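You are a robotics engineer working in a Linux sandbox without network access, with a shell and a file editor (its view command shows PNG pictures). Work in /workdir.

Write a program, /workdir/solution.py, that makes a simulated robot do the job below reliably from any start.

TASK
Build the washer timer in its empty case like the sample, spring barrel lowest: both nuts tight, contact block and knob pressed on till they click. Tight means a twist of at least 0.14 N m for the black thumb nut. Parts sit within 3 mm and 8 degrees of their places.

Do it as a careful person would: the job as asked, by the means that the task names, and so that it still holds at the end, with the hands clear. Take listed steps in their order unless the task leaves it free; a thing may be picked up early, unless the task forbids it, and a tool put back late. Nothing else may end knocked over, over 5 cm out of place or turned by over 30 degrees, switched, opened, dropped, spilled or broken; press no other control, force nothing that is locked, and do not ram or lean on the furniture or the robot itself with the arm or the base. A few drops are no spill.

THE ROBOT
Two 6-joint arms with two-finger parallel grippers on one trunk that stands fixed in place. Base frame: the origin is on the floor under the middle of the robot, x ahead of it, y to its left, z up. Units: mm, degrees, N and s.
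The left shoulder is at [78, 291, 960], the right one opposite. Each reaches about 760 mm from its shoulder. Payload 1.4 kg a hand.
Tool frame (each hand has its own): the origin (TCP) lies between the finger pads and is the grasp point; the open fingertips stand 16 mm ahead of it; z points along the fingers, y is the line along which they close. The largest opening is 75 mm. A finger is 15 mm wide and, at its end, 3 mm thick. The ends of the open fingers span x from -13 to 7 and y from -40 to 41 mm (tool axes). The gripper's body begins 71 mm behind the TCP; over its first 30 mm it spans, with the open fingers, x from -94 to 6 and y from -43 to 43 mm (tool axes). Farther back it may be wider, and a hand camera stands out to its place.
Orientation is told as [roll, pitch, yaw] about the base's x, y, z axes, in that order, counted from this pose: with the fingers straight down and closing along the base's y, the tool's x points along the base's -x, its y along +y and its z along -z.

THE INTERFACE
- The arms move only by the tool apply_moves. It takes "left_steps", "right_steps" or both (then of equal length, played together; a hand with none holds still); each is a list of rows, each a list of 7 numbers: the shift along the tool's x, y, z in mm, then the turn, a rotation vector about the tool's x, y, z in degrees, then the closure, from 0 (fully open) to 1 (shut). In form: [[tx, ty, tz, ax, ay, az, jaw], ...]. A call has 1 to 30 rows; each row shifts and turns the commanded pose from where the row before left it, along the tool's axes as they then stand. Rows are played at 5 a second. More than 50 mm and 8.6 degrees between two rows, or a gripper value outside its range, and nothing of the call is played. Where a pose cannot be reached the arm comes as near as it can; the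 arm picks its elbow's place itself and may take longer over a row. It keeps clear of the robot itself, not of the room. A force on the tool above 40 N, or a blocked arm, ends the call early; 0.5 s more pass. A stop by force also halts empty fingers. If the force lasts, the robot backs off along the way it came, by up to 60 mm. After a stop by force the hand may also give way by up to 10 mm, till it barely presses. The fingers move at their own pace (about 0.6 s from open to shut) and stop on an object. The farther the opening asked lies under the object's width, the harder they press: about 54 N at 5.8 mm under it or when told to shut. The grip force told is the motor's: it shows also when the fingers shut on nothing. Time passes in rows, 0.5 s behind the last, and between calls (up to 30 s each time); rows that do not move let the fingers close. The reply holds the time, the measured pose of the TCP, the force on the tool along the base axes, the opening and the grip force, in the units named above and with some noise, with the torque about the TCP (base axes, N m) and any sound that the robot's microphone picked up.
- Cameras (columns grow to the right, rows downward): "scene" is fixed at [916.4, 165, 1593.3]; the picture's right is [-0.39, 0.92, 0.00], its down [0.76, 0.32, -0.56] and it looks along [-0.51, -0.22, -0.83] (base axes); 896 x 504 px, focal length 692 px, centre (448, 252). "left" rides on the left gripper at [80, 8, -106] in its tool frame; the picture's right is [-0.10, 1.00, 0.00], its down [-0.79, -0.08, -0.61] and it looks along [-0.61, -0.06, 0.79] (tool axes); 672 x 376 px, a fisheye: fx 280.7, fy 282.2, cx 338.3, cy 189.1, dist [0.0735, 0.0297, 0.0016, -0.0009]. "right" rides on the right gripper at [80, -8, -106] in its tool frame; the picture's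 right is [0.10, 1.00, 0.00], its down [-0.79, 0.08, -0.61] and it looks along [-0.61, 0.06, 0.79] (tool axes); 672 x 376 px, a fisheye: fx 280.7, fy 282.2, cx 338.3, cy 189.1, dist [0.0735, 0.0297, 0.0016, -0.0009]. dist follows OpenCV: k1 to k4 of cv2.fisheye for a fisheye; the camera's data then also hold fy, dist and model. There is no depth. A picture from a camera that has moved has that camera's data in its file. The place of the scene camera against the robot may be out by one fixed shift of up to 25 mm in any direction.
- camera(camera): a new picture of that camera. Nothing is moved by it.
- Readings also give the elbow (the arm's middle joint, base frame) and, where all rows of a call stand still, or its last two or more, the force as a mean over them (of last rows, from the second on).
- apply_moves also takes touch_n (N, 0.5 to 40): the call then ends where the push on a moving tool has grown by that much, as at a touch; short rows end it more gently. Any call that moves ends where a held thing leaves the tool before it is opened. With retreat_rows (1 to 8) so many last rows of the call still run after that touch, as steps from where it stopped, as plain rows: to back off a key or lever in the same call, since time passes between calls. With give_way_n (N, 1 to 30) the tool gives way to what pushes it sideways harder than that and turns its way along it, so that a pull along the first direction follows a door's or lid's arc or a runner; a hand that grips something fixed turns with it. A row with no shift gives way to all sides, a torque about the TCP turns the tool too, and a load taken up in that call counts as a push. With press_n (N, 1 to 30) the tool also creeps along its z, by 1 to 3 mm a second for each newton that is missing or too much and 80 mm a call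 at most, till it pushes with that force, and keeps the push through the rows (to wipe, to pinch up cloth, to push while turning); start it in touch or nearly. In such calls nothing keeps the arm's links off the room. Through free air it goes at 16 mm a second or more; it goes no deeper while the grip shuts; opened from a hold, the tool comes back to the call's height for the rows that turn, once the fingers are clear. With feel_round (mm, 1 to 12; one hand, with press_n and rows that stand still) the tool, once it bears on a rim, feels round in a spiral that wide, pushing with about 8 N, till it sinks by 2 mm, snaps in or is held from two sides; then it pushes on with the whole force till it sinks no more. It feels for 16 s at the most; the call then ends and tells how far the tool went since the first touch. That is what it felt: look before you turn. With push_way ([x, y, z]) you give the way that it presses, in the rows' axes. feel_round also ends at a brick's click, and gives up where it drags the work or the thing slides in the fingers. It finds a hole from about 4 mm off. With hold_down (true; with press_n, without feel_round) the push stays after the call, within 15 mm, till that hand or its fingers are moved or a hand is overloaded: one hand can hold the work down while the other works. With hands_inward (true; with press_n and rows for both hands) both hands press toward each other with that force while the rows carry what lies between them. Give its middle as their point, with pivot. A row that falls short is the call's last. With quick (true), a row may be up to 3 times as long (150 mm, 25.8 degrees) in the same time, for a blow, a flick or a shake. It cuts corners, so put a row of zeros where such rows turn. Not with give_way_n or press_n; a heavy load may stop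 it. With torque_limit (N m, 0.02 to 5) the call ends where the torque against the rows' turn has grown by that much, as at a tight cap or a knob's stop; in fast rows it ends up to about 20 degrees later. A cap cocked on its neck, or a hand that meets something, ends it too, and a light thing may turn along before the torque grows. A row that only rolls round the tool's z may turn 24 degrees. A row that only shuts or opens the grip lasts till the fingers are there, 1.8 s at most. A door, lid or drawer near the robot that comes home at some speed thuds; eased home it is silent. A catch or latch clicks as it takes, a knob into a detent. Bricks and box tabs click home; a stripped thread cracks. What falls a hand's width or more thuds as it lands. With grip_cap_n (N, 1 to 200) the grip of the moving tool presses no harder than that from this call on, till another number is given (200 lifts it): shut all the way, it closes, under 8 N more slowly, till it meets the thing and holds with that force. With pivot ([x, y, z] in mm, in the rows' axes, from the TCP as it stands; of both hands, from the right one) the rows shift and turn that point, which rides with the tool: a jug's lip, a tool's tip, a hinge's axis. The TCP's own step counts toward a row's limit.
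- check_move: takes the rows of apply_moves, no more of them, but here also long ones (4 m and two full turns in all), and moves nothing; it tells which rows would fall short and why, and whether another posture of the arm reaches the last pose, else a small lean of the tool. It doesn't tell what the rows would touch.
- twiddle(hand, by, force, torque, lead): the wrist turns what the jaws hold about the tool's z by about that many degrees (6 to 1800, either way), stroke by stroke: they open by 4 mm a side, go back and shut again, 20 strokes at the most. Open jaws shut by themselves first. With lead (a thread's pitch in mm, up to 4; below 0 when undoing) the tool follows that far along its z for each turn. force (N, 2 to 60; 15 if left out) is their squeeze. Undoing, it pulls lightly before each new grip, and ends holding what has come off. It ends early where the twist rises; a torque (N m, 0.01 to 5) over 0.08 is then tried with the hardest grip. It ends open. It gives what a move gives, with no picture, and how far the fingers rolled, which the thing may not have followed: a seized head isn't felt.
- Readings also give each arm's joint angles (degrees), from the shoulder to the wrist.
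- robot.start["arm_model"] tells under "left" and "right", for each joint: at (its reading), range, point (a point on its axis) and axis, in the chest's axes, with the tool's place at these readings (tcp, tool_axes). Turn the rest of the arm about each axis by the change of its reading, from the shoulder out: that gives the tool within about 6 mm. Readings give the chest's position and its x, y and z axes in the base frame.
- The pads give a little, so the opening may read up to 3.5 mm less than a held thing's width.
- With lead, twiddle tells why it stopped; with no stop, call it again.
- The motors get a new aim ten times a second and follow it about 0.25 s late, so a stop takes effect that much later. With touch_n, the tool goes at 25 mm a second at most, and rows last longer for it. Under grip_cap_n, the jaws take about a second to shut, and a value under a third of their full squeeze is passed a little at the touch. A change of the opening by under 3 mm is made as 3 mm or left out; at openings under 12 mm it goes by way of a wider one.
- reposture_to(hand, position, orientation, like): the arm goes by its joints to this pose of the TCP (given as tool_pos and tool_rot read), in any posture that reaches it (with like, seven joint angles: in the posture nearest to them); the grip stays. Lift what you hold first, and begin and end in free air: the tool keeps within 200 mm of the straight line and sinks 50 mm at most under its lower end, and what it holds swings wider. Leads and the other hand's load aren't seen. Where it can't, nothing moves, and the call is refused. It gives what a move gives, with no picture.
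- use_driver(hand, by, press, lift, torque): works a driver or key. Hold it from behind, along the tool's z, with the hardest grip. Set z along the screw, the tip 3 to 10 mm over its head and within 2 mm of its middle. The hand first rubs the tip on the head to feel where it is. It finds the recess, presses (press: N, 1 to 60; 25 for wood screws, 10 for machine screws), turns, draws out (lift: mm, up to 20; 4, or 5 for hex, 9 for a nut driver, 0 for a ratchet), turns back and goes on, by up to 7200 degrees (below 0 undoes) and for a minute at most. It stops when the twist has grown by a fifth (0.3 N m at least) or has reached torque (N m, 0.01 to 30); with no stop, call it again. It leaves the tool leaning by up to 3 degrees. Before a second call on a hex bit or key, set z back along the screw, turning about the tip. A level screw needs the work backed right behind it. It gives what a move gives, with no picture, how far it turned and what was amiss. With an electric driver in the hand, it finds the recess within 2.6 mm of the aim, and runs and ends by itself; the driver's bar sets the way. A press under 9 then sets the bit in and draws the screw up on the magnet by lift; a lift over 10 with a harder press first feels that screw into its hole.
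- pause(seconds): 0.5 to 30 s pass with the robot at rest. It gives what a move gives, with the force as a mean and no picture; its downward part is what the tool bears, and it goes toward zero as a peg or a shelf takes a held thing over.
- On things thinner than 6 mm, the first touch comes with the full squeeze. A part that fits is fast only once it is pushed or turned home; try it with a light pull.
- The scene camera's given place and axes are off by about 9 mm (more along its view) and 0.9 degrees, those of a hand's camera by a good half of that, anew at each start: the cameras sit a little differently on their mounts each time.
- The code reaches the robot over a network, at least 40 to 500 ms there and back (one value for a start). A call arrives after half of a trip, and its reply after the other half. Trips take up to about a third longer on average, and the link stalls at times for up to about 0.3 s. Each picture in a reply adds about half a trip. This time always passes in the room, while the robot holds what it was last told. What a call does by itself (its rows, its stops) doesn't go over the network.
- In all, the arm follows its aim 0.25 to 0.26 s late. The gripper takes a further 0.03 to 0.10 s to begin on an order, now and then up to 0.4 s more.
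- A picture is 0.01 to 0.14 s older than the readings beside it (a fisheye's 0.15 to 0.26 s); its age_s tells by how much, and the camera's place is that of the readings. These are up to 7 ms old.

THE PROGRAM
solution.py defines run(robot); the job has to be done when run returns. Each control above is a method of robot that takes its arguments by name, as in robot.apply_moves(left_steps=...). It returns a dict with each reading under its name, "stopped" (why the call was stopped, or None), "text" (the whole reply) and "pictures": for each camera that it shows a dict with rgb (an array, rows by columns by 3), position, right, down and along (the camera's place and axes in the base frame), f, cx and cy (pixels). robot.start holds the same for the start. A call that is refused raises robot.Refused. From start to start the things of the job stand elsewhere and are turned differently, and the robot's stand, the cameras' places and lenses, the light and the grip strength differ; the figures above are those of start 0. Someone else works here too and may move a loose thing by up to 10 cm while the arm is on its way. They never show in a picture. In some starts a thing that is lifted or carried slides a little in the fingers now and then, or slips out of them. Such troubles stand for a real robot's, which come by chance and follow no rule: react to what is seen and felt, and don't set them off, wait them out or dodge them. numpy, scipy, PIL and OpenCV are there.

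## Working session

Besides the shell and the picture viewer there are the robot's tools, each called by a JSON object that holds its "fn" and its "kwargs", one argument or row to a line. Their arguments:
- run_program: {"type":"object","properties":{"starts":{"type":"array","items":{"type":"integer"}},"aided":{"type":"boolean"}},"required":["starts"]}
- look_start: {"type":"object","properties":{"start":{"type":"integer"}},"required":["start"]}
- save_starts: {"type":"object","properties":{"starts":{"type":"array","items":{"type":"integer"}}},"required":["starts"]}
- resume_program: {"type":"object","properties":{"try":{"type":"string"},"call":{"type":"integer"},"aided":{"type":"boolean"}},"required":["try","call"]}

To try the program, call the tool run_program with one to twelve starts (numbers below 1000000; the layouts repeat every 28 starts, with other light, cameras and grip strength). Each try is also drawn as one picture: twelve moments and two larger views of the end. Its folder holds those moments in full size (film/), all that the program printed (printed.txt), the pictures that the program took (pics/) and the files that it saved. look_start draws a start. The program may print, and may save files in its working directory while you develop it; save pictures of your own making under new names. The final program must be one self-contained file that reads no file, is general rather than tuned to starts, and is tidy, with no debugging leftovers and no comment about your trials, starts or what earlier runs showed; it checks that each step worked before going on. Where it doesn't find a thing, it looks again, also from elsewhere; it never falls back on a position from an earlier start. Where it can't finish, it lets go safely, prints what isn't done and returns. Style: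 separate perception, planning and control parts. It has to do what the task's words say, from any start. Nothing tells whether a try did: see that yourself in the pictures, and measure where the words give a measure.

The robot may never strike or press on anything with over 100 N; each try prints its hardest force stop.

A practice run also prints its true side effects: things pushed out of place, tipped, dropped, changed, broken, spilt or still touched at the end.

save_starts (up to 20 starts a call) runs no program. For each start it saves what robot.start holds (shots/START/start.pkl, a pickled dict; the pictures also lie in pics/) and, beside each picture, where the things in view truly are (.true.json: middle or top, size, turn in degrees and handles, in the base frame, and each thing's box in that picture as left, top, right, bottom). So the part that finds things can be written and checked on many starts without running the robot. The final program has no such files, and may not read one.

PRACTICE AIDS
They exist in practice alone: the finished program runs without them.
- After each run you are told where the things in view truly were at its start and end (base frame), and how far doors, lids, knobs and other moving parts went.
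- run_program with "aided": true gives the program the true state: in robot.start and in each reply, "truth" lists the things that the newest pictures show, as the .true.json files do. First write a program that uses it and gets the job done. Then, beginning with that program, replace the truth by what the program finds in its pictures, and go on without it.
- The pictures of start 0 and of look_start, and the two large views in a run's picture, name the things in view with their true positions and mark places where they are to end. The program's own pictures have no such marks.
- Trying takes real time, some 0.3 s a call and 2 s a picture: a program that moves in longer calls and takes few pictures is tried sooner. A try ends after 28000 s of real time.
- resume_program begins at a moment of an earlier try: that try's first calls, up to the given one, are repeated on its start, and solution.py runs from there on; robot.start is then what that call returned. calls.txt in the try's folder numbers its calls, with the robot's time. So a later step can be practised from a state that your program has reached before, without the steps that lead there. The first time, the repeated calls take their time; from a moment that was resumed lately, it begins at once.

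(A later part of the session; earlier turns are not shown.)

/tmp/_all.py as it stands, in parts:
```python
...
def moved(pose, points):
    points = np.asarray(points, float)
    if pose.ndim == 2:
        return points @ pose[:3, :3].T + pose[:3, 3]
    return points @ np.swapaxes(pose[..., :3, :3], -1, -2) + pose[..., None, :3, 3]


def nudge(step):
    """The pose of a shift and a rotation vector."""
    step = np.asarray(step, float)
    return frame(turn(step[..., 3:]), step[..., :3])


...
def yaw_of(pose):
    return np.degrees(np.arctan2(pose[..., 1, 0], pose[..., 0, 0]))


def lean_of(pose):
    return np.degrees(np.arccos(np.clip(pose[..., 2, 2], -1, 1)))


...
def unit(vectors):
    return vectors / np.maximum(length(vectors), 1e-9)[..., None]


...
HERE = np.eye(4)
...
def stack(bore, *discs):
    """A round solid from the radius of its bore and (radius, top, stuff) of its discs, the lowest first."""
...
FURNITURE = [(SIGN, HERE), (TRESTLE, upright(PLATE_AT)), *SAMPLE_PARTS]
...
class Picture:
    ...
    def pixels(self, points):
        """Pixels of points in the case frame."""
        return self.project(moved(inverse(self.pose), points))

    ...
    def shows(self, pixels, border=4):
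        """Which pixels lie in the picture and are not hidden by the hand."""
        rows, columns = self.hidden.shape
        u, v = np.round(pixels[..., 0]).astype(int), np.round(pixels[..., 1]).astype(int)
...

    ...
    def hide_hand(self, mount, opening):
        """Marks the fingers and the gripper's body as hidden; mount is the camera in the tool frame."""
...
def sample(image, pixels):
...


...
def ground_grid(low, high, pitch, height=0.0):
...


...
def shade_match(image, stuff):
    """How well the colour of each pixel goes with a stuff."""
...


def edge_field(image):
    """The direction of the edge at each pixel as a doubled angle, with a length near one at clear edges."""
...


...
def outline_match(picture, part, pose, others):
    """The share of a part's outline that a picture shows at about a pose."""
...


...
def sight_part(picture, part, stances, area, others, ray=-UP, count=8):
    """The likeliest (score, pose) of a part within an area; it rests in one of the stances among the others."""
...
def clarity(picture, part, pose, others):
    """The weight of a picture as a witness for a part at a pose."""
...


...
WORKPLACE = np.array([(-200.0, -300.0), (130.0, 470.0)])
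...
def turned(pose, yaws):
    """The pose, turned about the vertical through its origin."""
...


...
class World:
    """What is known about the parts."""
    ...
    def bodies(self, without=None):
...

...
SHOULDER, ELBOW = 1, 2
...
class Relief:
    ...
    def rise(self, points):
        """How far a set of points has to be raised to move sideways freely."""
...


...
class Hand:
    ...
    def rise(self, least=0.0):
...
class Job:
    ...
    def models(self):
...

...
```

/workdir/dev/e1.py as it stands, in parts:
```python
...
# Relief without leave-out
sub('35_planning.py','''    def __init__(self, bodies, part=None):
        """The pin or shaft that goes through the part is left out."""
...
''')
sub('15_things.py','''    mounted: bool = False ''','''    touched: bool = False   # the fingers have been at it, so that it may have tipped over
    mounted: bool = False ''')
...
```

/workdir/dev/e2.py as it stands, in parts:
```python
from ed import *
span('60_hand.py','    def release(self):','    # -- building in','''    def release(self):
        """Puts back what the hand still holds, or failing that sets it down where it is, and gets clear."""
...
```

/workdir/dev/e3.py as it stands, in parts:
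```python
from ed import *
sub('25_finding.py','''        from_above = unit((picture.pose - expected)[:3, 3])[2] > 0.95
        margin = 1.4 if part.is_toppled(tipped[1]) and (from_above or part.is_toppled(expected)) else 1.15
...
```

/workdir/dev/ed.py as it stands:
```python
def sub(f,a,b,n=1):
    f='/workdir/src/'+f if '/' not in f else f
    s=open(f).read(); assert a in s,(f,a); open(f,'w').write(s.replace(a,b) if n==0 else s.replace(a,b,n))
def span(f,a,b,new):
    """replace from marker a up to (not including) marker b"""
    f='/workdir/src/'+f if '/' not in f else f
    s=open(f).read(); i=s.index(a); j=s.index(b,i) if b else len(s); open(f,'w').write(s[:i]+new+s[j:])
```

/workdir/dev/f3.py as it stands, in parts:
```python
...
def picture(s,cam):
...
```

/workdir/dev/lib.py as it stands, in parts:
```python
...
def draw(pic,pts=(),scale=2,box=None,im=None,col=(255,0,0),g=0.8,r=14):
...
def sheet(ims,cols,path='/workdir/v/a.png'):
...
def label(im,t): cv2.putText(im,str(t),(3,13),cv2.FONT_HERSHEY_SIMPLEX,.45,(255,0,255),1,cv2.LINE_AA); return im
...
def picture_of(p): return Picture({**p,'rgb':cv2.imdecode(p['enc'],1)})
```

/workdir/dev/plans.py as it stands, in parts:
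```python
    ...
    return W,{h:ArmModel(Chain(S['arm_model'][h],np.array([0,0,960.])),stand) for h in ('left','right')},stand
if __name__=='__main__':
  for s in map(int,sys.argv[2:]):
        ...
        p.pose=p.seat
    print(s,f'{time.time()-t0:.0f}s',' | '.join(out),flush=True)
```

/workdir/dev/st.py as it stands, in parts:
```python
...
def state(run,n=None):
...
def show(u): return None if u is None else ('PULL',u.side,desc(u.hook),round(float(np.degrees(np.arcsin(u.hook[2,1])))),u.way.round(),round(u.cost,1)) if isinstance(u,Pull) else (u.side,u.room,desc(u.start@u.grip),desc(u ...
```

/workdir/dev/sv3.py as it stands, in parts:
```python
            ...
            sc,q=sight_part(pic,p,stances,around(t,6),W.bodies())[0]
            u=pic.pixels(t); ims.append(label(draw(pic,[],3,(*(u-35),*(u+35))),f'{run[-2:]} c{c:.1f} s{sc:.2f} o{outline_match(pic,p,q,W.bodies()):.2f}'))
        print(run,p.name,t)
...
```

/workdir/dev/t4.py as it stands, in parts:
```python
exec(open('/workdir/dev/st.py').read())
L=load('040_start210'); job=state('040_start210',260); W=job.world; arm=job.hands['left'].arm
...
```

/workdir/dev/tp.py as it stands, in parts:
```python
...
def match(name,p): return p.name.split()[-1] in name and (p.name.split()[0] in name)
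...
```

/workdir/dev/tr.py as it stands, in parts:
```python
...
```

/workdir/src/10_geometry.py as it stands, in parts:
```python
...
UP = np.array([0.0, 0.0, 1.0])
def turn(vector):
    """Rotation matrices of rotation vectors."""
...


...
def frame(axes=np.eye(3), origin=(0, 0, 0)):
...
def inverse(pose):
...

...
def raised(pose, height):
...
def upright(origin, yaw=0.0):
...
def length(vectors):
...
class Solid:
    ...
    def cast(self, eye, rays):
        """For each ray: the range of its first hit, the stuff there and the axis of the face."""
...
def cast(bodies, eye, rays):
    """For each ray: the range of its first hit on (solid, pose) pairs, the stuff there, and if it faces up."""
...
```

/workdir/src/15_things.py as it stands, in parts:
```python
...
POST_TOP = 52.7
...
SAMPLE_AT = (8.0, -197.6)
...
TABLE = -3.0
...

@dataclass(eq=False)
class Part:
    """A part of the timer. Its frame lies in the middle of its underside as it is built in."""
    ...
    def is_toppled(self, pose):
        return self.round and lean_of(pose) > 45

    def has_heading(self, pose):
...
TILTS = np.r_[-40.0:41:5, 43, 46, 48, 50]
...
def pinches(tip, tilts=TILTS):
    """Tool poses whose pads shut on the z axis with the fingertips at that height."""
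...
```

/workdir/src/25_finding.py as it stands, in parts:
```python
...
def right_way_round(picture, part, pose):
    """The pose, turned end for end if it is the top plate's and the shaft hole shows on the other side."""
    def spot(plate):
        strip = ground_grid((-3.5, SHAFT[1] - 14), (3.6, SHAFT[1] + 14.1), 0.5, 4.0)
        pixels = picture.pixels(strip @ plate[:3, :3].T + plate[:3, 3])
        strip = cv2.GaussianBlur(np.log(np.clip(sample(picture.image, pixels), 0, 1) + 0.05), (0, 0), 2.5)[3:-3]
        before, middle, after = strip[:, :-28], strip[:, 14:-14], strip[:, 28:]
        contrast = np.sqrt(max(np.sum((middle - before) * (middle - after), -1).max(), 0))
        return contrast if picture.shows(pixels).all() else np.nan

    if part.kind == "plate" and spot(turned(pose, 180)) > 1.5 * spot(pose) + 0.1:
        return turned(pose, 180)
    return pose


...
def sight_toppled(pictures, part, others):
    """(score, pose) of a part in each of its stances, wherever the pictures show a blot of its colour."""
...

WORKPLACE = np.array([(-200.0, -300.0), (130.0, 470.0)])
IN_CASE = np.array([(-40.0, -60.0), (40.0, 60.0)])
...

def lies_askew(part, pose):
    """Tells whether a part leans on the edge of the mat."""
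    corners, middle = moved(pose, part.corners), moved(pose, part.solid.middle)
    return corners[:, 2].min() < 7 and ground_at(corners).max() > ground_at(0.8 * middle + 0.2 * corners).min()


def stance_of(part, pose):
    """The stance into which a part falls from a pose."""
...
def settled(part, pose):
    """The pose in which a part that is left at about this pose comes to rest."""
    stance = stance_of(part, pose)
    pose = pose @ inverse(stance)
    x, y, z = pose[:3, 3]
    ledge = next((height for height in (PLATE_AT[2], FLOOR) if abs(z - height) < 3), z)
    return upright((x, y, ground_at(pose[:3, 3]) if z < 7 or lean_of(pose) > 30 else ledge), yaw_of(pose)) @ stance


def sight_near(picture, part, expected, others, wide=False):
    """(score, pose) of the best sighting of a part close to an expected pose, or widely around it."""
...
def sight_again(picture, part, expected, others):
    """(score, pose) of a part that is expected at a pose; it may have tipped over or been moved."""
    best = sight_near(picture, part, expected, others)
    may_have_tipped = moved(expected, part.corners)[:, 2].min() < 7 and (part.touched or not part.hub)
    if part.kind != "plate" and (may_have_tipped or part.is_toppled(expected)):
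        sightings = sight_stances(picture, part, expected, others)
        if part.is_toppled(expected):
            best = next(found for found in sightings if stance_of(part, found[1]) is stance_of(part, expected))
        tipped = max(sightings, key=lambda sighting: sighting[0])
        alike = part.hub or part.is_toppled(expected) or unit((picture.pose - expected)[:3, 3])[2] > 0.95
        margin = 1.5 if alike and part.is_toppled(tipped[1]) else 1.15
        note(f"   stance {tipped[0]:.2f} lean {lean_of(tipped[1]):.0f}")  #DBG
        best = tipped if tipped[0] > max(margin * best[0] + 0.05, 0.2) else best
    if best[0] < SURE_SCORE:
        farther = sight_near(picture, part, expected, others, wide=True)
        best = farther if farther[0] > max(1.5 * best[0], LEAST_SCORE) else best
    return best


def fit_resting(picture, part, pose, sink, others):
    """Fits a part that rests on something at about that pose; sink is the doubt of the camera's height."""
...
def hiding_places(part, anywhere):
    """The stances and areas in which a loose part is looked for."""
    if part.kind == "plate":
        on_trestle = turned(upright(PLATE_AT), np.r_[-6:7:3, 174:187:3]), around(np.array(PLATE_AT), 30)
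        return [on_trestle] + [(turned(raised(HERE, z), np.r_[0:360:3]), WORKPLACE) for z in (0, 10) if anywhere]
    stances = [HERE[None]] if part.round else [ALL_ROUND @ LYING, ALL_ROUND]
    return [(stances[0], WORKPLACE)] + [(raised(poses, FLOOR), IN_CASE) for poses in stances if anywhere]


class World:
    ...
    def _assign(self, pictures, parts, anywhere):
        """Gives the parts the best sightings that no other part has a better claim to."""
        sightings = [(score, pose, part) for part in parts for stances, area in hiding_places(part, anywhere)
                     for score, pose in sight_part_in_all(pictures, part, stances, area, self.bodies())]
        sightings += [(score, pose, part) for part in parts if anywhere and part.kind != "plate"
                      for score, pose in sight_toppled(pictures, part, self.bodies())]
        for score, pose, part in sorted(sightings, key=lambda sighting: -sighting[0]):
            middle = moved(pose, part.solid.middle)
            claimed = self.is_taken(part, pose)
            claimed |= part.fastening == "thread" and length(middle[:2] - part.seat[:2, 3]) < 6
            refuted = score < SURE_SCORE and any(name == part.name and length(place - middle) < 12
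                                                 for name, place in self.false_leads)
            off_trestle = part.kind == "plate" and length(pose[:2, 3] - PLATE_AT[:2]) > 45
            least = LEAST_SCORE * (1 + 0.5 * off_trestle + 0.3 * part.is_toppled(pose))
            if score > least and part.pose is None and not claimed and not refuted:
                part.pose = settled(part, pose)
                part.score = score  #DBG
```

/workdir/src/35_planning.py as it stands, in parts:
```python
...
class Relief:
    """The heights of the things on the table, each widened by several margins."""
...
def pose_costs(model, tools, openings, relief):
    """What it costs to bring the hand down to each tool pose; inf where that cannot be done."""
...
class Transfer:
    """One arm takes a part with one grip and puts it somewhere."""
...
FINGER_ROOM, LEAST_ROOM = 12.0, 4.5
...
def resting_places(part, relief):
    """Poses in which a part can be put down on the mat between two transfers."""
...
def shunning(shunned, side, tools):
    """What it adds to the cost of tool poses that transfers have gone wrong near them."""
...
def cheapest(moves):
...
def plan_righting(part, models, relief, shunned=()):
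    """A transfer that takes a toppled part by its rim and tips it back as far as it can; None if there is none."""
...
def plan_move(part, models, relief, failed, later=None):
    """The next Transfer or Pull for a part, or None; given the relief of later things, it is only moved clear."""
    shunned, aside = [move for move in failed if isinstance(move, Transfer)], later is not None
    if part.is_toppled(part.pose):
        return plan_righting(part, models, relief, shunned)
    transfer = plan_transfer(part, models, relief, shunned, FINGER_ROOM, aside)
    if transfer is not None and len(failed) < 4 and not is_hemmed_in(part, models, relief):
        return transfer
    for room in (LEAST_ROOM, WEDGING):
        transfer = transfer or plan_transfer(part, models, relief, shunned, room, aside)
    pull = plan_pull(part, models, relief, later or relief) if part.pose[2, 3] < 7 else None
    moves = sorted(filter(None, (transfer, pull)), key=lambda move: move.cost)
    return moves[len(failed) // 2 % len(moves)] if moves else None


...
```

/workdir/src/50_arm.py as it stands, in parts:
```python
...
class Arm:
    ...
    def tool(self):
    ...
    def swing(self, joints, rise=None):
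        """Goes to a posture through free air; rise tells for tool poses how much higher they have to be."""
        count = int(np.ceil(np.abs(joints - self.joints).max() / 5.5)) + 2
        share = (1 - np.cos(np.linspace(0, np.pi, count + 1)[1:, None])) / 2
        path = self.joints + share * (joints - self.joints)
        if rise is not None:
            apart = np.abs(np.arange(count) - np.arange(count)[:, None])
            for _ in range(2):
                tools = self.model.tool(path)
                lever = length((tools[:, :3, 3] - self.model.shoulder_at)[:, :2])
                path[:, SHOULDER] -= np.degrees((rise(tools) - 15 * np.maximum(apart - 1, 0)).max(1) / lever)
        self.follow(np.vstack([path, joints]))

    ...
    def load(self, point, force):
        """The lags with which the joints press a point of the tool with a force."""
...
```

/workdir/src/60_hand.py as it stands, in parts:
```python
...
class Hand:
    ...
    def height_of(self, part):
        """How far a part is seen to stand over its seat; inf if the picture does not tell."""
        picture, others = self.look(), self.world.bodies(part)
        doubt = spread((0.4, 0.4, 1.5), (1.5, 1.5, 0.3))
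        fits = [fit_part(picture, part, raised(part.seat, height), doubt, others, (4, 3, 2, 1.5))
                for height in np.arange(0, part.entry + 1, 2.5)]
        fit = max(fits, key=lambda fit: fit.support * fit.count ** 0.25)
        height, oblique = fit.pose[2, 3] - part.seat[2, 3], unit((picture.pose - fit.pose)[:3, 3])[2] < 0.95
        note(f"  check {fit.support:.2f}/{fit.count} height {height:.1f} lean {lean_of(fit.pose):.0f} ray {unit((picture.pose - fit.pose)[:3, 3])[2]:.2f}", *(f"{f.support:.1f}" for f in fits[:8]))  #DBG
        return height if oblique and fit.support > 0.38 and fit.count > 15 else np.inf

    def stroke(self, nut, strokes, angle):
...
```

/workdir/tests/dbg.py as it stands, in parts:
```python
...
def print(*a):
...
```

```bash
cd /workdir/dev && cat > e4.py <<'E'
from ed import *
sub('50_arm.py','''            for _ in range(2):
                tools = self.model.tool(path)
                lever = length((tools[:, :3, 3] - self.model.shoulder_at)[:, :2])
                path[:, SHOULDER] -= np.degrees((rise(tools) - 15 * np.maximum(apart - 1, 0)).max(1) / lever)
''','''            spare = np.minimum(5 * np.minimum(apart[:, :1] + 1, apart[:, -1:]), 15)     # it cuts corners at speed
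            for _ in range(3):
                tools = raised(self.model.tool(path), -spare)
                lever = length((tools[:, :3, 3] - self.model.shoulder_at)[:, :2])
                path[:, SHOULDER] -= np.degrees((rise(tools) - 15 * np.maximum(apart - 1, 0)).max(1) / lever)
''')
E
python e4.py; grep -n "def raised" -A4 ../src/10_geometry.py; grep -n "def shifted" -A5 ../src/10_geometry.py; cat > t5.py <<'E'
exec(open('/workdir/dev/lib.py').read())
ims=[]
for run,c,ns in (('040_start201',(-57,84,14),(420,422,430,432,434,438,448,450,456,476)),('040_start209',(-64,-145,9),(249,257,261,263,267,269,281,283,301,303))):
    L=load(run)
    for n in ns:
        if n not in L['shots']: continue
        s=L['shots'][n]; pic=picture_of(list(L['log'][s['at']][3].values())[0]); pic.pose=s['pose']; p=pic.pixels(np.array(c,float))
        ims.append(label(draw(pic,(),1.6,(*(p-100),*(p+100))),n))
sheet(ims,5)
E
python t5.py
```

```text
71:def raised(pose, height):
72-    return shifted(pose, UP * height)
73-
74-
75-def about_z(angle):
67:def shifted(pose, shift):
68-    return frame(pose[..., :3, :3], pose[..., :3, 3] + shift)
69-
70-
71-def raised(pose, height):
72-    return shifted(pose, UP * height)
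```

View /workdir/v/a.png

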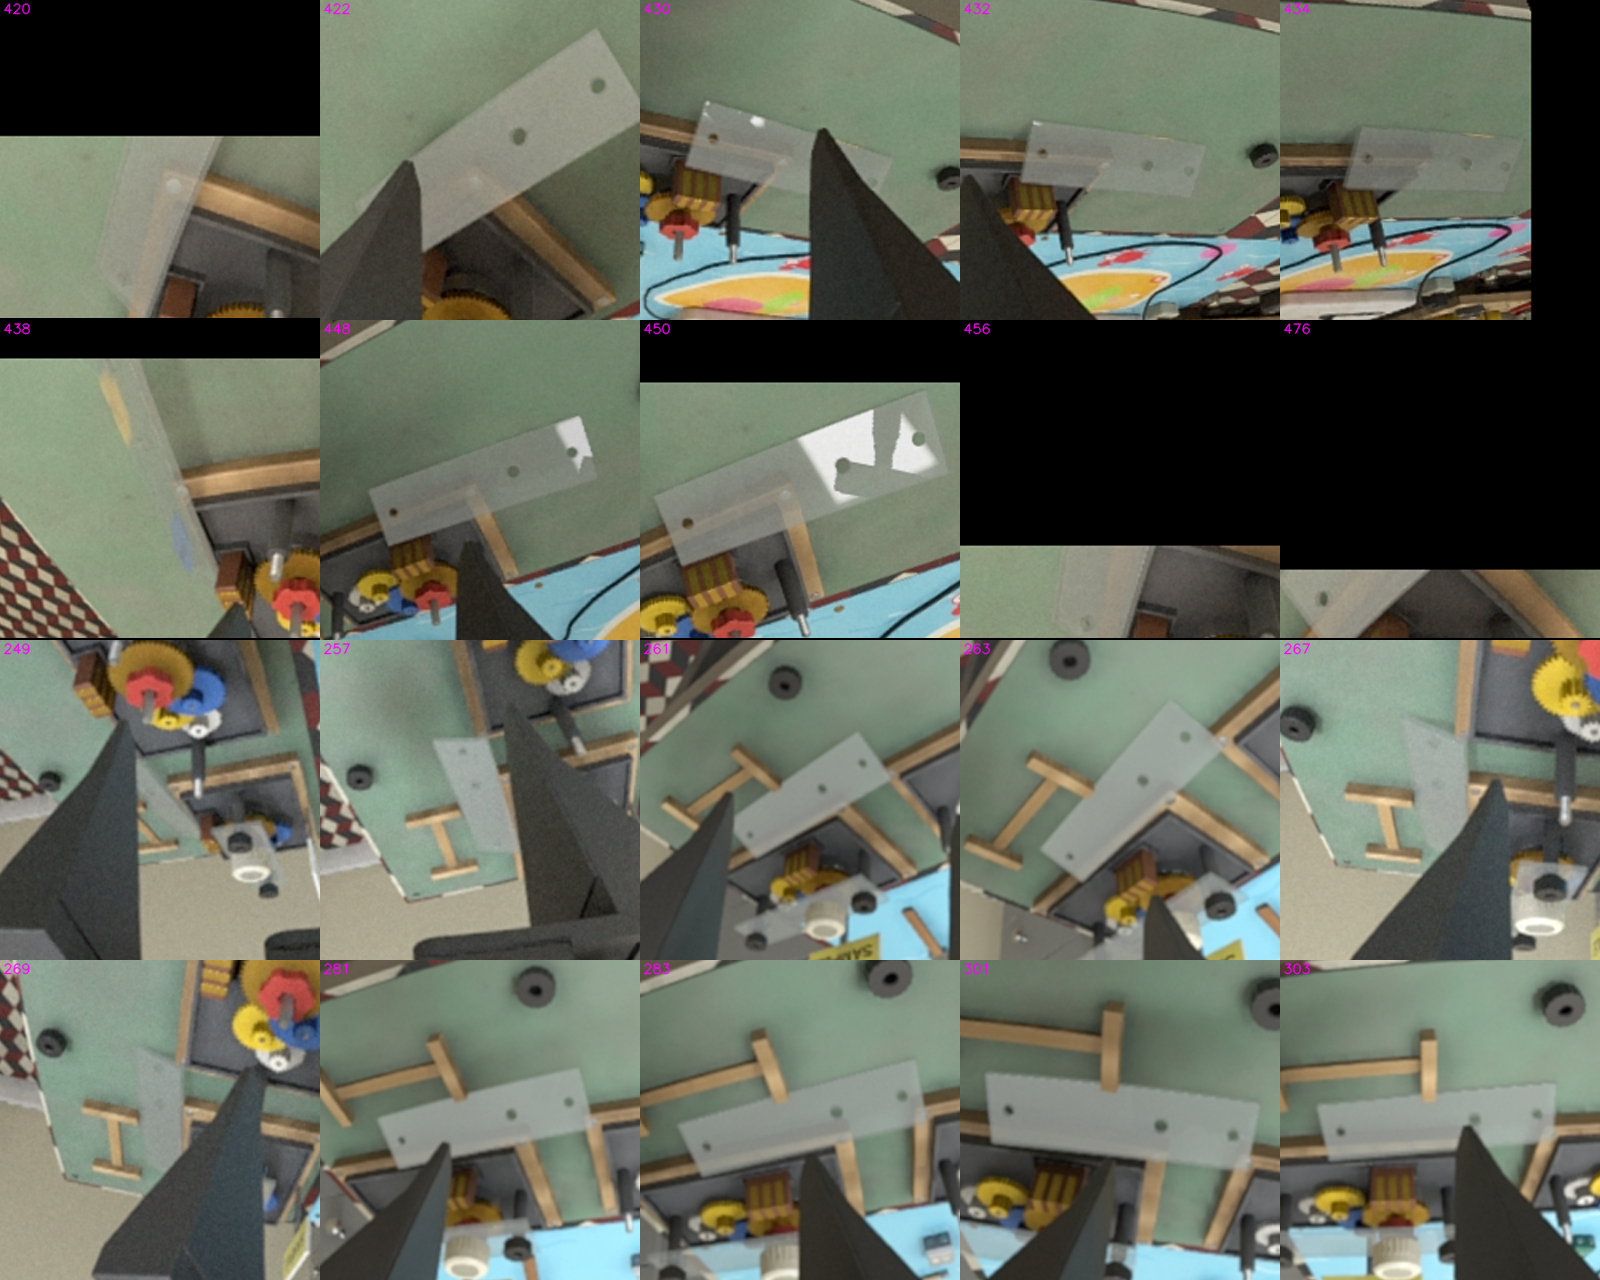

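```bash
cd /workdir; for r in runs/02[679]_* runs/03[349]_* runs/040_*; do awk -v r=${r#runs/} '/ == /{m=($0~/top plate/)} /checkpoint thumb/{m=0} /survey/{m=0} m&&/  check /{print $3,$5,r}' $r/notes.txt; done | sort -n | awk '{printf "%s(%s) ", $1,$2} NR==22{exit}'; echo; cd dev; python tr.py 033_start117 "top plate" 300 460 | awk '{k=$0; sub(/^[0-9]+/,"",k)} k!=p {print} {p=k}' | cut -c1-150; grep "survey\|>>" ../runs/033_start117/notes.txt | cut -c1-120; cat ../tests/dbg.py | sed -n 40,80p | cut -c1-260; sed -n 28,125p ../src/10_geometry.py | grep -A1 "^def" | grep -v "^--"
```

```text
0.79/198(-2.7) 0.79/232(-0.8) 0.82/276(-0.1) 0.83/206(-1.2) 0.84/183(-1.3) 0.85/218(-1.3) 0.85/218(-1.4) 0.86/206(-1.1) 0.86/225(-1.4) 0.87/230(-0.2) 0.88/191(-2.5) 0.88/204(-0.3) 0.88/212(-0.9) 0.88/226(-0.3) 0.88/231(-1.4) 0.88/248(-0.4) 0.88/266(-2.7) 0.89/186(-1.0) 0.89/191(0.1) 0.89/209(-1.1) 0.89/216(-2.6) 0.89/239(-1.2) 
302 [([-5.7, 132.0, 34.0], 0, 36.0)] believed [-10.4 131.6  33.6] lean 0
311 [([-1.4, 133.4, 2.0], 0, 34.0)] 
324 [([-4.3, 133.4, 2.0], 0, 35.0)] 
361 [([-0.7, 111.5, 8.0], 19, 32.0)] 
391 [([0.7, 108.6, 2.0], 0, 39.0)] 
422 [([-12.8, 112.2, 2.0], 0, 38.0)] 
455 [([-6.4, 129.9, 36.0], 1, 34.0)] believed [ -7.5 131.1  35.9] lean 0
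34|74 survey sprin[-75.0 387.0 -3.0]0.74 white[15.0 346.0 -3.0]0.59 yello[-88.0 114.0 0.0]0.76 blue [-106.0 12.0 0.0]0.7
59|150 >> the white gear is not where it was seen
76|186 survey white[15.0 410.0 -3.0]0.41 yello[-88.0 114.0 0.0]0.76 blue [-105.0 13.0 0.0]0.75 brass[-4.0 191.0 0.0]0.78
173|378 >> the left arm did not get where it was sent
189|422 >> the switch cam lies elsewhere
285|592 survey top p[-107.0 -194.0 10.0]0.27 thumb[-122.0 245.0 0.0]0.60 thumb[-70.0 205.0 0.0]0.54 knob[-72.0 335.0 -3.
318|666 >> the left arm did not get where it was sent
338|702 survey top p[-4.0 134.0 0.0]0.37 thumb[-122.0 246.0 0.0]0.58 thumb[-70.0 206.0 0.0]0.56 knob[-73.0 335.0 -3.0]0.
355|771 >> the left arm did not get where it was sent
375|806 survey top p[-3.0 112.0 10.0]0.27 thumb[-70.0 206.0 0.0]0.54 thumb[-122.0 246.0 0.0]0.41 knob[-74.0 334.0 -3.0]0
385|860 >> the top plate is not between the fingers
405|898 survey top p[1.0 108.0 0.0]0.44 thumb[-122.0 246.0 0.0]0.60 thumb[-70.0 205.0 0.0]0.53 knob[-72.0 334.0 -3.0]0.5
416|951 >> the left arm did not get where it was sent
436|988 survey top p[-13.0 111.0 0.0]0.32 thumb[-70.0 206.0 0.0]0.59 thumb[-122.0 246.0 0.0]0.59 knob[-73.0 335.0 -3.0]0
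    return U(open(path,'rb')).load()
def checkpoint(job,name):
    dump_state((job,REC.n),f'state_{REC.n}.pkl'); note('checkpoint',name)
_look=Hand.look
def _loc(self,wide=False):
    f=picture=_look(self,wide)
    SHOTS[REC.n]=dict(pose=picture.pose,mount=self.arm.mount,opening=picture.opening,parts=[p.pose for p in self.world.parts],held=self.held if self.part else None,index=self.world.parts.index(self.part) if self.part else None,at=len(REC.log)-1,base=self.world
    return f
Hand.look=_loc
_run=run
def run(robot):
    global REC
    REC=Rec(robot)
    try:
        if RESUME:
            job,REC.n=load_state(RESUME); fresh=timer_parts()
            for p,q in zip(job.world.parts,fresh): q.pose,q.done,q.mounted,q.score=p.pose,p.done,p.mounted,0
            job.world.parts=fresh
            if 'left_tool_pos' in robot.start:
                for h in job.hands.values(): h.arm.aim=None; h.arm._read(robot.start); h.arm.closure=float(np.clip(1-h.arm.opening/75,0,1))
            exec(globals().get('PATCH',''))
            keep=Job
            def once(r): globals()['Job']=keep; return job
            globals()['Job']=once
        _run(REC)
    except Exception: traceback.print_exc(file=__import__('sys').stdout)
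    finally: note('END pics',REC.pics); REC.save()
def rotvec(axes):
    """Rotation vectors of rotation matrices."""
def frame(axes=np.eye(3), origin=(0, 0, 0)):
    origin = np.asarray(origin, float)
def inverse(pose):
    back = np.swapaxes(pose[..., :3, :3], -1, -2)
def moved(pose, points):
    points = np.asarray(points, float)
def nudge(step):
    """The pose of a shift and a rotation vector."""
def step_of(pose):
    """The shift and the rotation vector of a pose."""
def shifted(pose, shift):
    return frame(pose[..., :3, :3], pose[..., :3, 3] + shift)
def raised(pose, height):
    return shifted(pose, UP * height)
def about_z(angle):
    return turn(np.asarray(angle, float)[..., None] * UP)
def upright(origin, yaw=0.0):
    return frame(about_z(yaw), origin)
def yaw_of(pose):
    return np.degrees(np.arctan2(pose[..., 1, 0], pose[..., 0, 0]))
def lean_of(pose):
    return np.degrees(np.arccos(np.clip(pose[..., 2, 2], -1, 1)))
def wrapped(angle):
    return (angle + 180) % 360 - 180
def length(vectors):
    return np.linalg.norm(vectors, axis=-1)
def unit(vectors):
    return vectors / np.maximum(length(vectors), 1e-9)[..., None]
def between(start, end, share):
    """Poses on the straight way from start to end."""
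def tool_axes(tilt, heading):
    """Fingers that close level and lean by tilt towards the heading; the camera is behind them."""
def level_axes(tool):
    """The level way in which a tool's camera looks, the way across it, and up."""
```

```bash
cd /workdir/dev && cat > pf.py <<'E'
exec(open('/workdir/dev/lib.py').read())
def note(*a): pass
FINDER='''
def sight_propped(pictures, part, others):
    """(score, pose) of the top plate wherever the pictures together show it, at any height and lean."""
    corners = np.array([(20, 71, 4), (-20, 71, 4), (-20, -71, 4), (20, -71, 4), (20, 71, 4)], float)
    rim = np.stack([np.linspace(a, b, 16) for a, b in zip(corners, corners[1:])])
    face = ground_grid((-13, -60), (14, 61), 13, 4.0).reshape(-1, 3)
    random = np.random.default_rng(0)
    looks = [np.dstack([edge_field(picture.image), shade_match(picture.image, "clear")]) for picture in pictures]
    looks = {blur: [cv2.GaussianBlur(look, (0, 0), blur) for look in looks] for blur in (4, 2, 1)}

    def improved(pose, share, blur, count):
        poses = pose @ nudge(share * random.normal(size=(count, 6)) * (6, 10, 6, 5, 22, 5) * (np.arange(count) > 0)[:, None])
        weights = np.array([clarity(picture, part, pose, ()) for picture in pictures])
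        scores = np.zeros(count)
        for k in np.argsort(-weights)[:3]:
            pixels = pictures[k].pixels(moved(poses, rim.reshape(-1, 3))).reshape(count, *rim.shape[:2], 2)
            normals = (unit(np.diff(pixels, axis=2)) @ (1, -1j)).reshape(count, -1)
            pixels = (pixels[:, :, 1:] + pixels[:, :, :-1]).reshape(count, -1, 2) / 2
            edges = (sample(looks[blur][k], pixels)[..., :2] @ (1, 1j) * np.conj(normals) ** 2).real
            colour = sample(looks[blur][k], pictures[k].pixels(moved(poses, face)))[..., 2].mean(1)
            scores += np.sqrt(weights[k]) * np.mean(edges * pictures[k].shows(pixels), 1) * colour
        scores /= np.sqrt(np.sort(weights)[-3:]).sum() + 0.3
        return scores.max(), poses[scores.argmax()]

    level = turned(raised(HERE, 10), np.r_[0:180:6])
    found = [(0, pose) for picture in pictures for _, pose in sight_part(picture, part, level, WORKPLACE, FURNITURE, count=5)]
    for kept, rounds in ((35, ((1, 4, 400), (0.5, 2, 300))), (8, ((0.7, 2, 1500), (0.35, 2, 800), (0.2, 1, 800), (0.1, 1, 500)))):
        found = sorted(found, key=lambda sighting: -sighting[0])[:kept]
        for step in rounds:
            found = [improved(pose, *step) for _, pose in found]
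    return found
'''
exec(FINDER)
def survey(run,n0,n1):
    L=load(run); W=World(); pics=[]
    for n,s in L['shots'].items():
        if n0<=n<=n1:
            pic=picture_of(list(L['log'][s['at']][3].values())[0]); pic.pose=s['pose']; pic.hide_hand(s['mount'],s['opening']); pics.append(pic)
            for p,q in zip(W.parts,s['parts']): p.pose=q
            W.base=s['base']
    W.parts[7].pose=None
    return W,pics
CASES=[('040_start201',420,434),('040_start201',438,452),('040_start201',458,472),('040_start209',249,263),('040_start209',269,283),('040_start209',289,303),('033_start117',361,375),('033_start117',391,405)]
if __name__=='__main__':
  for run,n0,n1 in CASES[int(sys.argv[1])::2]:
    W,pics=survey(run,n0,n1); t0=time.time(); p=W.parts[7]
    r=sorted(sight_propped(pics,p,W.bodies()),key=lambda s:-s[0])
    print(run,n0,len(pics),f'{time.time()-t0:.0f}s')
    for s,q in r[:6]: print(f'    {s:.2f}',moved(q,p.solid.middle).round(),f'lean {lean_of(q):.0f} yaw {yaw_of(q):.0f}',[f'{outline_match(pic,p,q,W.bodies()):.2f}' for pic in pics if clarity(pic,p,q,())>0.2])
E
python pf.py 0 > /tmp/a0.txt 2>&1 & python pf.py 1 > /tmp/a1.txt 2>&1; wait; cat /tmp/a0.txt /tmp/a1.txt
```

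```text
040_start201 420 7 21s
    0.40 [-165.  -67.   -6.] lean 59 yaw 13 ['0.28', '0.18', '0.77', '0.69', '0.58']
    0.36 [-185. -148.   19.] lean 49 yaw -7 ['0.25', '0.76']
    0.35 [-192.  -85.   25.] lean 58 yaw -23 ['0.08', '0.31', '0.56', '0.51']
    0.33 [-56.  82.  13.] lean 37 yaw 176 ['0.38', '0.71']
    0.32 [-178. -129.   10.] lean 49 yaw -0 ['0.32', '0.30', '0.64']
    0.26 [-76. 393.  19.] lean 44 yaw 164 ['0.28']
040_start201 458 7 22s
    0.57 [-56.  82.  13.] lean 37 yaw -3 ['0.65', '0.91', '0.81']
    0.49 [-56.  83.  13.] lean 39 yaw 176 ['0.53', '0.54', '0.84', '0.78']
    0.40 [-172. -154.    4.] lean 58 yaw 16 ['0.70', '0.81', '0.90']
    0.37 [-187.   -9.   24.] lean 65 yaw -1 ['0.22', '0.43']
    0.36 [-106. -267.    0.] lean 2 yaw 88 ['0.25', '0.35']
    0.33 [  5. 271.  -1.] lean 2 yaw 89 ['0.08', '0.41']
040_start209 269 7 23s
    0.50 [ -63. -146.    8.] lean 20 yaw 4 ['0.96', '0.90']
    0.50 [ -63. -146.    8.] lean 20 yaw 4 ['0.96', '0.89']
    0.44 [ 66. 178.  10.] lean 54 yaw -19 ['0.72']
    0.40 [-174. -197.    8.] lean 61 yaw 16 ['0.15', '0.79']
    0.40 [-174. -203.    7.] lean 61 yaw 23 ['0.29', '0.79']
    0.37 [ -44. -156.   12.] lean 38 yaw -15 ['0.11', '0.35']
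033_start117 361 7 20s
    0.53 [-170.  -50.   -0.] lean 57 yaw -8 ['0.20', '0.20', '0.62', '0.75', '0.57']
    0.52 [  0. 110.   6.] lean 16 yaw 77 ['0.84']
    0.50 [-181.  -22.    8.] lean 60 yaw -8 ['0.19', '0.16', '0.12', '0.57', '0.14']
    0.50 [-182.  -21.   10.] lean 61 yaw -15 ['0.18', '0.14', '0.41', '0.68', '0.13']
    0.48 [-170. -138.    1.] lean 57 yaw 10 ['0.54', '0.73', '0.56']
    0.42 [-176. -108.   -1.] lean 60 yaw 14 ['0.07', '0.64', '0.36']
040_start201 438 7 21s
    0.54 [-56.  83.  13.] lean 38 yaw 176 ['0.26', '0.40', '0.86', '0.84']
    0.54 [-56.  83.  13.] lean 38 yaw -4 ['0.26', '0.43', '0.95', '0.89']
    0.30 [-150. -266.   17.] lean 39 yaw 72 ['0.69']
    0.30 [  3. 103.   6.] lean 4 yaw 89 ['0.06', '0.26', '0.13', '0.19']
    0.29 [ 64. 146.   4.] lean 33 yaw 26 ['0.08']
    0.26 [-105. -270.   -2.] lean 3 yaw 90 ['0.19']
040_start209 249 7 21s
    0.54 [ -62. -147.    6.] lean 21 yaw 4 ['0.79', '0.97', '0.94']
    0.54 [ -62. -147.    7.] lean 22 yaw 4 ['0.79', '0.98', '0.95']
    0.54 [ -63. -147.    6.] lean 22 yaw 3 ['0.79', '0.97', '0.95']
    0.50 [ -49. -158.   19.] lean 53 yaw -161 ['0.30', '0.27']
    0.28 [-29.  -1.  10.] lean 7 yaw 1 ['0.00', '0.92', '0.00', '0.00']
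    0.27 [29. -1. 13.] lean 4 yaw -180 ['0.00', '0.00', '0.00']
040_start209 289 7 22s
    0.54 [ -63. -146.    8.] lean 22 yaw 3 ['0.60', '0.92', '0.91']
    0.45 [ -58. -134.   22.] lean 38 yaw 8 ['0.17', '0.28', '0.27']
    0.45 [ -61. -126.   25.] lean 38 yaw 6 ['0.38', '0.12', '0.34']
    0.44 [ -58. -133.   23.] lean 37 yaw 5 ['0.05', '0.16', '0.59']
    0.44 [ -62. -126.   25.] lean 38 yaw 11 ['0.36', '0.13', '0.45']
    0.42 [-181. -161.    7.] lean 59 yaw -13 ['0.22', '0.40']
033_start117 391 7 22s
    0.58 [  1. 108.   2.] lean 1 yaw 84 ['0.73', '0.99', '0.95', '0.79']
    0.58 [  1. 108.   2.] lean 1 yaw 84 ['0.74', '0.99', '0.95', '0.79']
    0.58 [  1. 108.   1.] lean 1 yaw 84 ['0.73', '0.99', '0.95', '0.79']
    0.57 [  1. 108.   2.] lean 1 yaw 84 ['0.84', '0.98', '0.95', '0.80']
    0.57 [  1. 108.   2.] lean 2 yaw 83 ['0.73', '0.99', '0.95', '0.78']
    0.57 [  1. 108.   2.] lean 0 yaw 84 ['0.78', '0.98', '0.95', '0.80']
```

```bash
cd /workdir/dev && grep -n "def level_axes" -A5 ../src/10_geometry.py && grep -n "^def cast" -A8 ../src/10_geometry.py && cat > e5.py <<'E'
from ed import *
sub('15_things.py','''        return self.round and lean_of(pose) > 45
''','''        return lean_of(pose) > {"round": 45, "plate": 5, "block": 180}[self.kind]
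''')
sub('25_finding.py','''    if part.kind == "plate" and spot(turned(pose, 180)) > 1.5 * spot(pose) + 0.1:
        return turned(pose, 180)
    return pose
''','''    about = pose @ upright((0, 0, 0), 180)
    return about if part.kind == "plate" and spot(about) > 1.5 * spot(pose) + 0.1 else pose
''')
sub('25_finding.py','''WORKPLACE = np.array(''','''def plate_scores(picture, look, poses):
    """How well the top plate shows at each pose; look holds the picture's edge field and its colour match."""
    corners = np.array([(20, 71, 4), (-20, 71, 4), (-20, -71, 4), (20, -71, 4)])
    rim = np.linspace(corners, np.roll(corners, 1, 0), 16, axis=1).reshape(-1, 3)
    face = ground_grid((-13, -60), (14, 61), 13, 4.0).reshape(-1, 3)
    sides = picture.pixels(moved(poses, rim)).reshape(len(poses), 4, -1, 2)
    ways = (unit(np.diff(sides, axis=2)) @ (1, 1j)).reshape(len(poses), -1)
    pixels = (sides[:, :, 1:] + sides[:, :, :-1]).reshape(len(poses), -1, 2) / 2
    edges = (sample(look, pixels)[..., :2] @ (1, 1j) * ways ** 2).real * picture.shows(pixels)
    return edges.mean(1) * sample(look, picture.pixels(moved(poses, face)))[..., 2].mean(1)


def is_borne(pose, others):
    """Tells whether the top plate could rest on the other things at a pose."""
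    points = moved(pose, ground_grid((-18, -69), (19, 70), 3).reshape(-1, 3))
    reach = cast(others, 1e6 * UP, unit(points - 1e6 * UP))[0]
    gaps = points[:, 2] - np.maximum(1e6 - reach, TABLE)
    heights = points[gaps < 5, 2] - pose[2, 3]
    return gaps.min() > -9 and lean_of(pose) < 60 and (heights > -1).any() and (heights < 1).any()


def sight_propped(pictures, part, others):
    """(score, pose) of the top plate wherever the pictures together show it, at any height and lean."""
    looks = [np.dstack([edge_field(picture.image), shade_match(picture.image, "clear")]) for picture in pictures]
    looks = {blur: [cv2.GaussianBlur(look, (0, 0), blur) for look in looks] for blur in (4, 2, 1)}
    random = np.random.default_rng(0)

    def witnesses(pose):
        weights = np.sqrt([clarity(picture, part, pose, ()) for picture in pictures])
        clearest = np.argsort(-weights)[:3]
        return clearest, weights[clearest] / (weights[clearest].sum() + 0.3)

    def improved(pose, share, blur, count):
        poses = pose @ nudge(np.vstack([np.zeros(6), share * random.normal(size=(count, 6)) * (6, 10, 6, 5, 22, 5)]))
        scores = sum(weight * plate_scores(pictures[k], looks[blur][k], poses) for k, weight in zip(*witnesses(pose)))
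        return scores.max(), poses[scores.argmax()]

    level = turned(raised(HERE, 10), np.r_[0:180:6])
    found = [seen for picture in pictures for seen in sight_part(picture, part, level, WORKPLACE, FURNITURE, count=5)]
    for steps in (((1, 4, 400), (0.5, 2, 300)), ((0.7, 2, 1500), (0.35, 2, 800), (0.2, 1, 800), (0.1, 1, 500))):
        for step in steps:
            found = [improved(pose, *step) for _, pose in found]
        found = sorted(found, key=lambda sighting: -sighting[0])[:14]
    rated = []
    for score, pose in found:
        if is_borne(pose, others):
            clearest, weights = witnesses(pose)
            pose = right_way_round(pictures[clearest[0]], part, pose)
            supports = [outline_match(pictures[k], part, pose, others) for k in clearest]
            rated.append((score * np.average(supports, weights=weights + 1e-6), pose))
    return rated


WORKPLACE = np.array(''')
sub('25_finding.py','''    """Tells whether a part leans on the edge of the mat."""
    corners, middle = moved(pose, part.corners), moved(pose, part.solid.middle)
    return corners''','''    """Tells whether a part leans on the edge of the mat, or the top plate on anything."""
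    if is_propped(part, pose):
        return True
    corners, middle = moved(pose, part.corners), moved(pose, part.solid.middle)
    return corners''')
sub('25_finding.py','''def lies_askew(''','''def is_propped(part, pose):
    return part.kind == "plate" and part.is_toppled(pose)


def lies_askew(''')
sub('25_finding.py','''    stance = stance_of(part, pose)
    pose = pose @ inverse(stance)
''','''    if is_propped(part, pose):
        return pose
    stance = stance_of(part, pose)
    pose = pose @ inverse(stance)
''')
sub('25_finding.py','''    best = sight_near(picture, part, expected, others)
    may_have''','''    if is_propped(part, expected):
        return fit_resting(picture, part, expected, 1, others).support - 0.35, expected
    best = sight_near(picture, part, expected, others)
    may_have''')
sub('25_finding.py','''[(turned(raised(HERE, z), np.r_[0:360:3]), WORKPLACE) for z in (0, 10) if anywhere]''','''[(turned(HERE, np.r_[0:360:3]), WORKPLACE)] * anywhere''')
sub('25_finding.py','''        sightings += [(score, pose, part) for part in parts if anywhere and part.kind != "plate"
                      for score, pose in sight_toppled(pictures, part, self.bodies())]
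''','''        for part in parts if anywhere else ():
            sight = sight_propped if part.kind == "plate" else sight_toppled
            sightings += [(score, pose, part) for score, pose in sight(pictures, part, self.bodies())]
''')
sub('25_finding.py','''(1 + 0.5 * off_trestle + 0.3 * part.is_toppled(pose))''','''(1.5 if off_trestle else 1.3 if part.is_toppled(pose) else 1)''')
sub('25_finding.py','''            claimed |= part.fastening == "thread" and length(middle[:2] - part.seat[:2, 3]) < 6
''','''            claimed |= part.fastening == "thread" and length(middle[:2] - part.seat[:2, 3]) < 6
            claimed |= part.kind == "plate" and length(middle - (*SAMPLE_AT, POST_TOP)) < 40
''')
sub('35_planning.py','''@dataclass
class Pull:''','''def plan_laying_flat(part, models, relief, shunned=()):
    """A transfer that takes the top plate where it lies propped and lays it on the mat; None if there is none."""
    square = np.concatenate([upright((0, y, 0), heading) @ pinches(0, TILTS[::2])
                             for heading in (-90, 90) for y in range(-60, 61, 10)])
    width, ends, transfers = part.widths[0], resting_places(part, relief), []
    for side, model in models.items():
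        for roll in range(-30, 31, 6):
            grips = frame(turn((0, roll, 0))) @ raised(square, 1 - width / 2 * np.sin(np.radians(abs(roll))))
            tools = part.pose @ grips
            taking = pose_costs(model, tools, width + FINGER_ROOM, relief) + shunning(shunned, side, tools)
            taking += (roll / 15) ** 2 + (tools[:, 2, 1] / 0.2) ** 2 + (grips[:, 1, 3] / 50) ** 2
            for k in np.argsort(taking)[:min(np.isfinite(taking).sum(), 8)]:
                putting = pose_costs(model, ends @ square[k], width + FINGER_ROOM, relief)
                transfers += [Transfer(side, grips[k], width, FINGER_ROOM, part.pose, end, False, taking[k] + cost)
                              for end, cost in zip(ends, putting)]
    return cheapest(transfers)


@dataclass
class Pull:''')
sub('35_planning.py','''        return plan_righting(part, models, relief, shunned)
''','''        return (plan_righting if part.round else plan_laying_flat)(part, models, relief, shunned)
''')
sub('60_hand.py','''        return height if oblique and fit.support > 0.38 and fit.count > 15 else np.inf
''','''        clear = fit.support > (0.6 if part.kind == "plate" else 0.38) and fit.count > 15
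        return height if oblique and clear else np.inf
''')
E
python e5.py; cat > pf2.py <<'E'
src=open('/workdir/dev/pf.py').read()
exec(open('/workdir/dev/st.py').read())
def note(*a): pass
exec(src[src.index('def survey'):src.index('if __name__')])
for run,n0,n1 in CASES[int(sys.argv[1])::2]:
    W,pics=survey(run,n0,n1); t0=time.time(); p=W.parts[7]
    r=sorted(sight_propped(pics,p,W.bodies()),key=lambda s:-s[0])
    print(run,n0,len(pics),f'{time.time()-t0:.0f}s')
    for s,q in r[:4]: print(f'    {s:.2f}',moved(q,p.solid.middle).round(),f'lean {lean_of(q):.0f} yaw {yaw_of(q):.0f}')
    if r and run[:3]=='040':
        p.pose=r[0][1]; t0=time.time(); m=plan_move(p,state(run,n0).models(),Relief(W.bodies(p)),[])
        print('   ',show(m),m and np.degrees(np.arcsin([(m.start@m.grip)[2,1],m.grip[2,1]])).round(),f'{time.time()-t0:.0f}s')
E
python pf2.py 0 > /tmp/a0.txt 2>&1 & python pf2.py 1 > /tmp/a1.txt 2>&1; wait; cat /tmp/a0.txt /tmp/a1.txt
```

```text
118:def level_axes(tool):
119-    """The level way in which a tool's camera looks, the way across it, and up."""
120-    across = unit(tool[:3, 1] * (1, 1, 0))
121-    return np.array([np.cross(across, UP), across, UP]).T
122-
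123-
208:def cast(bodies, eye, rays):
209-    """For each ray: the range of its first hit on (solid, pose) pairs, the stuff there, and if it faces up."""
210-    reach = np.full(len(rays), np.inf)
211-    stuff = np.zeros(len(rays), int)
212-    top = np.ones(len(rays), bool)
213-    for solid, pose in bodies:
214-        to_middle = moved(pose, solid.middle) - eye
215-        k = np.flatnonzero(to_middle @ to_middle - (rays @ to_middle) ** 2 < solid.radius ** 2)
216-        if len(k):
040_start201 420 7 22s
    0.18 [-56.  83.  12.] lean 37 yaw 176
    0.02 [-151. -212.   13.] lean 20 yaw -11
    ('left', 12.0, '10/-94', '9/-90', array([ -4., -22.]), array([-140.,   50.]), np.float64(4.1)) [ 13. -24.] 0s
040_start201 458 7 21s
    0.42 [-56.  83.  12.] lean 36 yaw -4
    0.34 [-57.  83.  13.] lean 38 yaw -4
    0.12 [ 16. 270.  -3.] lean 0 yaw 89
    0.08 [ 15. 270.  -2.] lean 0 yaw 89
    ('left', 12.0, '10/-94', '9/-90', array([ 4., 22.]), array([-140.,   50.]), np.float64(3.9)) [ 12. -24.] 0s
040_start209 269 7 22s
    0.40 [ -63. -146.    8.] lean 19 yaw 3
    0.39 [ -64. -146.    8.] lean 20 yaw 3
    ('right', 12.0, '-10/93', '-10/90', array([ 2., 40.]), array([-140.,   20.]), np.float64(3.3)) [-13.   6.] 1s
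033_start117 361 7 22s
    0.40 [  1. 109.   4.] lean 20 yaw 77
040_start201 438 7 22s
    0.41 [-56.  83.  13.] lean 37 yaw -4
    0.39 [-56.  83.  13.] lean 39 yaw -4
    0.17 [  5. 270.  -3.] lean 0 yaw 90
    0.06 [  3. 100.   7.] lean 5 yaw 89
    ('left', 12.0, '11/-94', '9/-90', array([ 4., 22.]), array([-140.,   50.]), np.float64(4.0)) [ 13. -24.] 0s
040_start209 249 7 21s
    0.49 [ -63. -147.    7.] lean 24 yaw 4
    0.49 [ -62. -147.    7.] lean 23 yaw 3
    0.49 [ -63. -146.    7.] lean 24 yaw 4
    ('left', 12.0, '30/-87', '28/-90', array([ 3., 55.]), array([-140.,   20.]), np.float64(4.8)) [  6. -18.] 0s
040_start209 289 7 22s
    0.44 [ -63. -146.    7.] lean 21 yaw 3
    ('right', 12.0, '19/-87', '20/10', array([ 2., 43.]), array([-90., 230.]), np.float64(3.1)) [15. -6.] 1s
033_start117 391 7 22s
    0.51 [  1. 108.   2.] lean 0 yaw 83
    0.50 [  1. 108.   2.] lean 1 yaw 84
    0.50 [  1. 108.   2.] lean 1 yaw 83
    0.49 [  1. 108.   2.] lean 0 yaw 83
```

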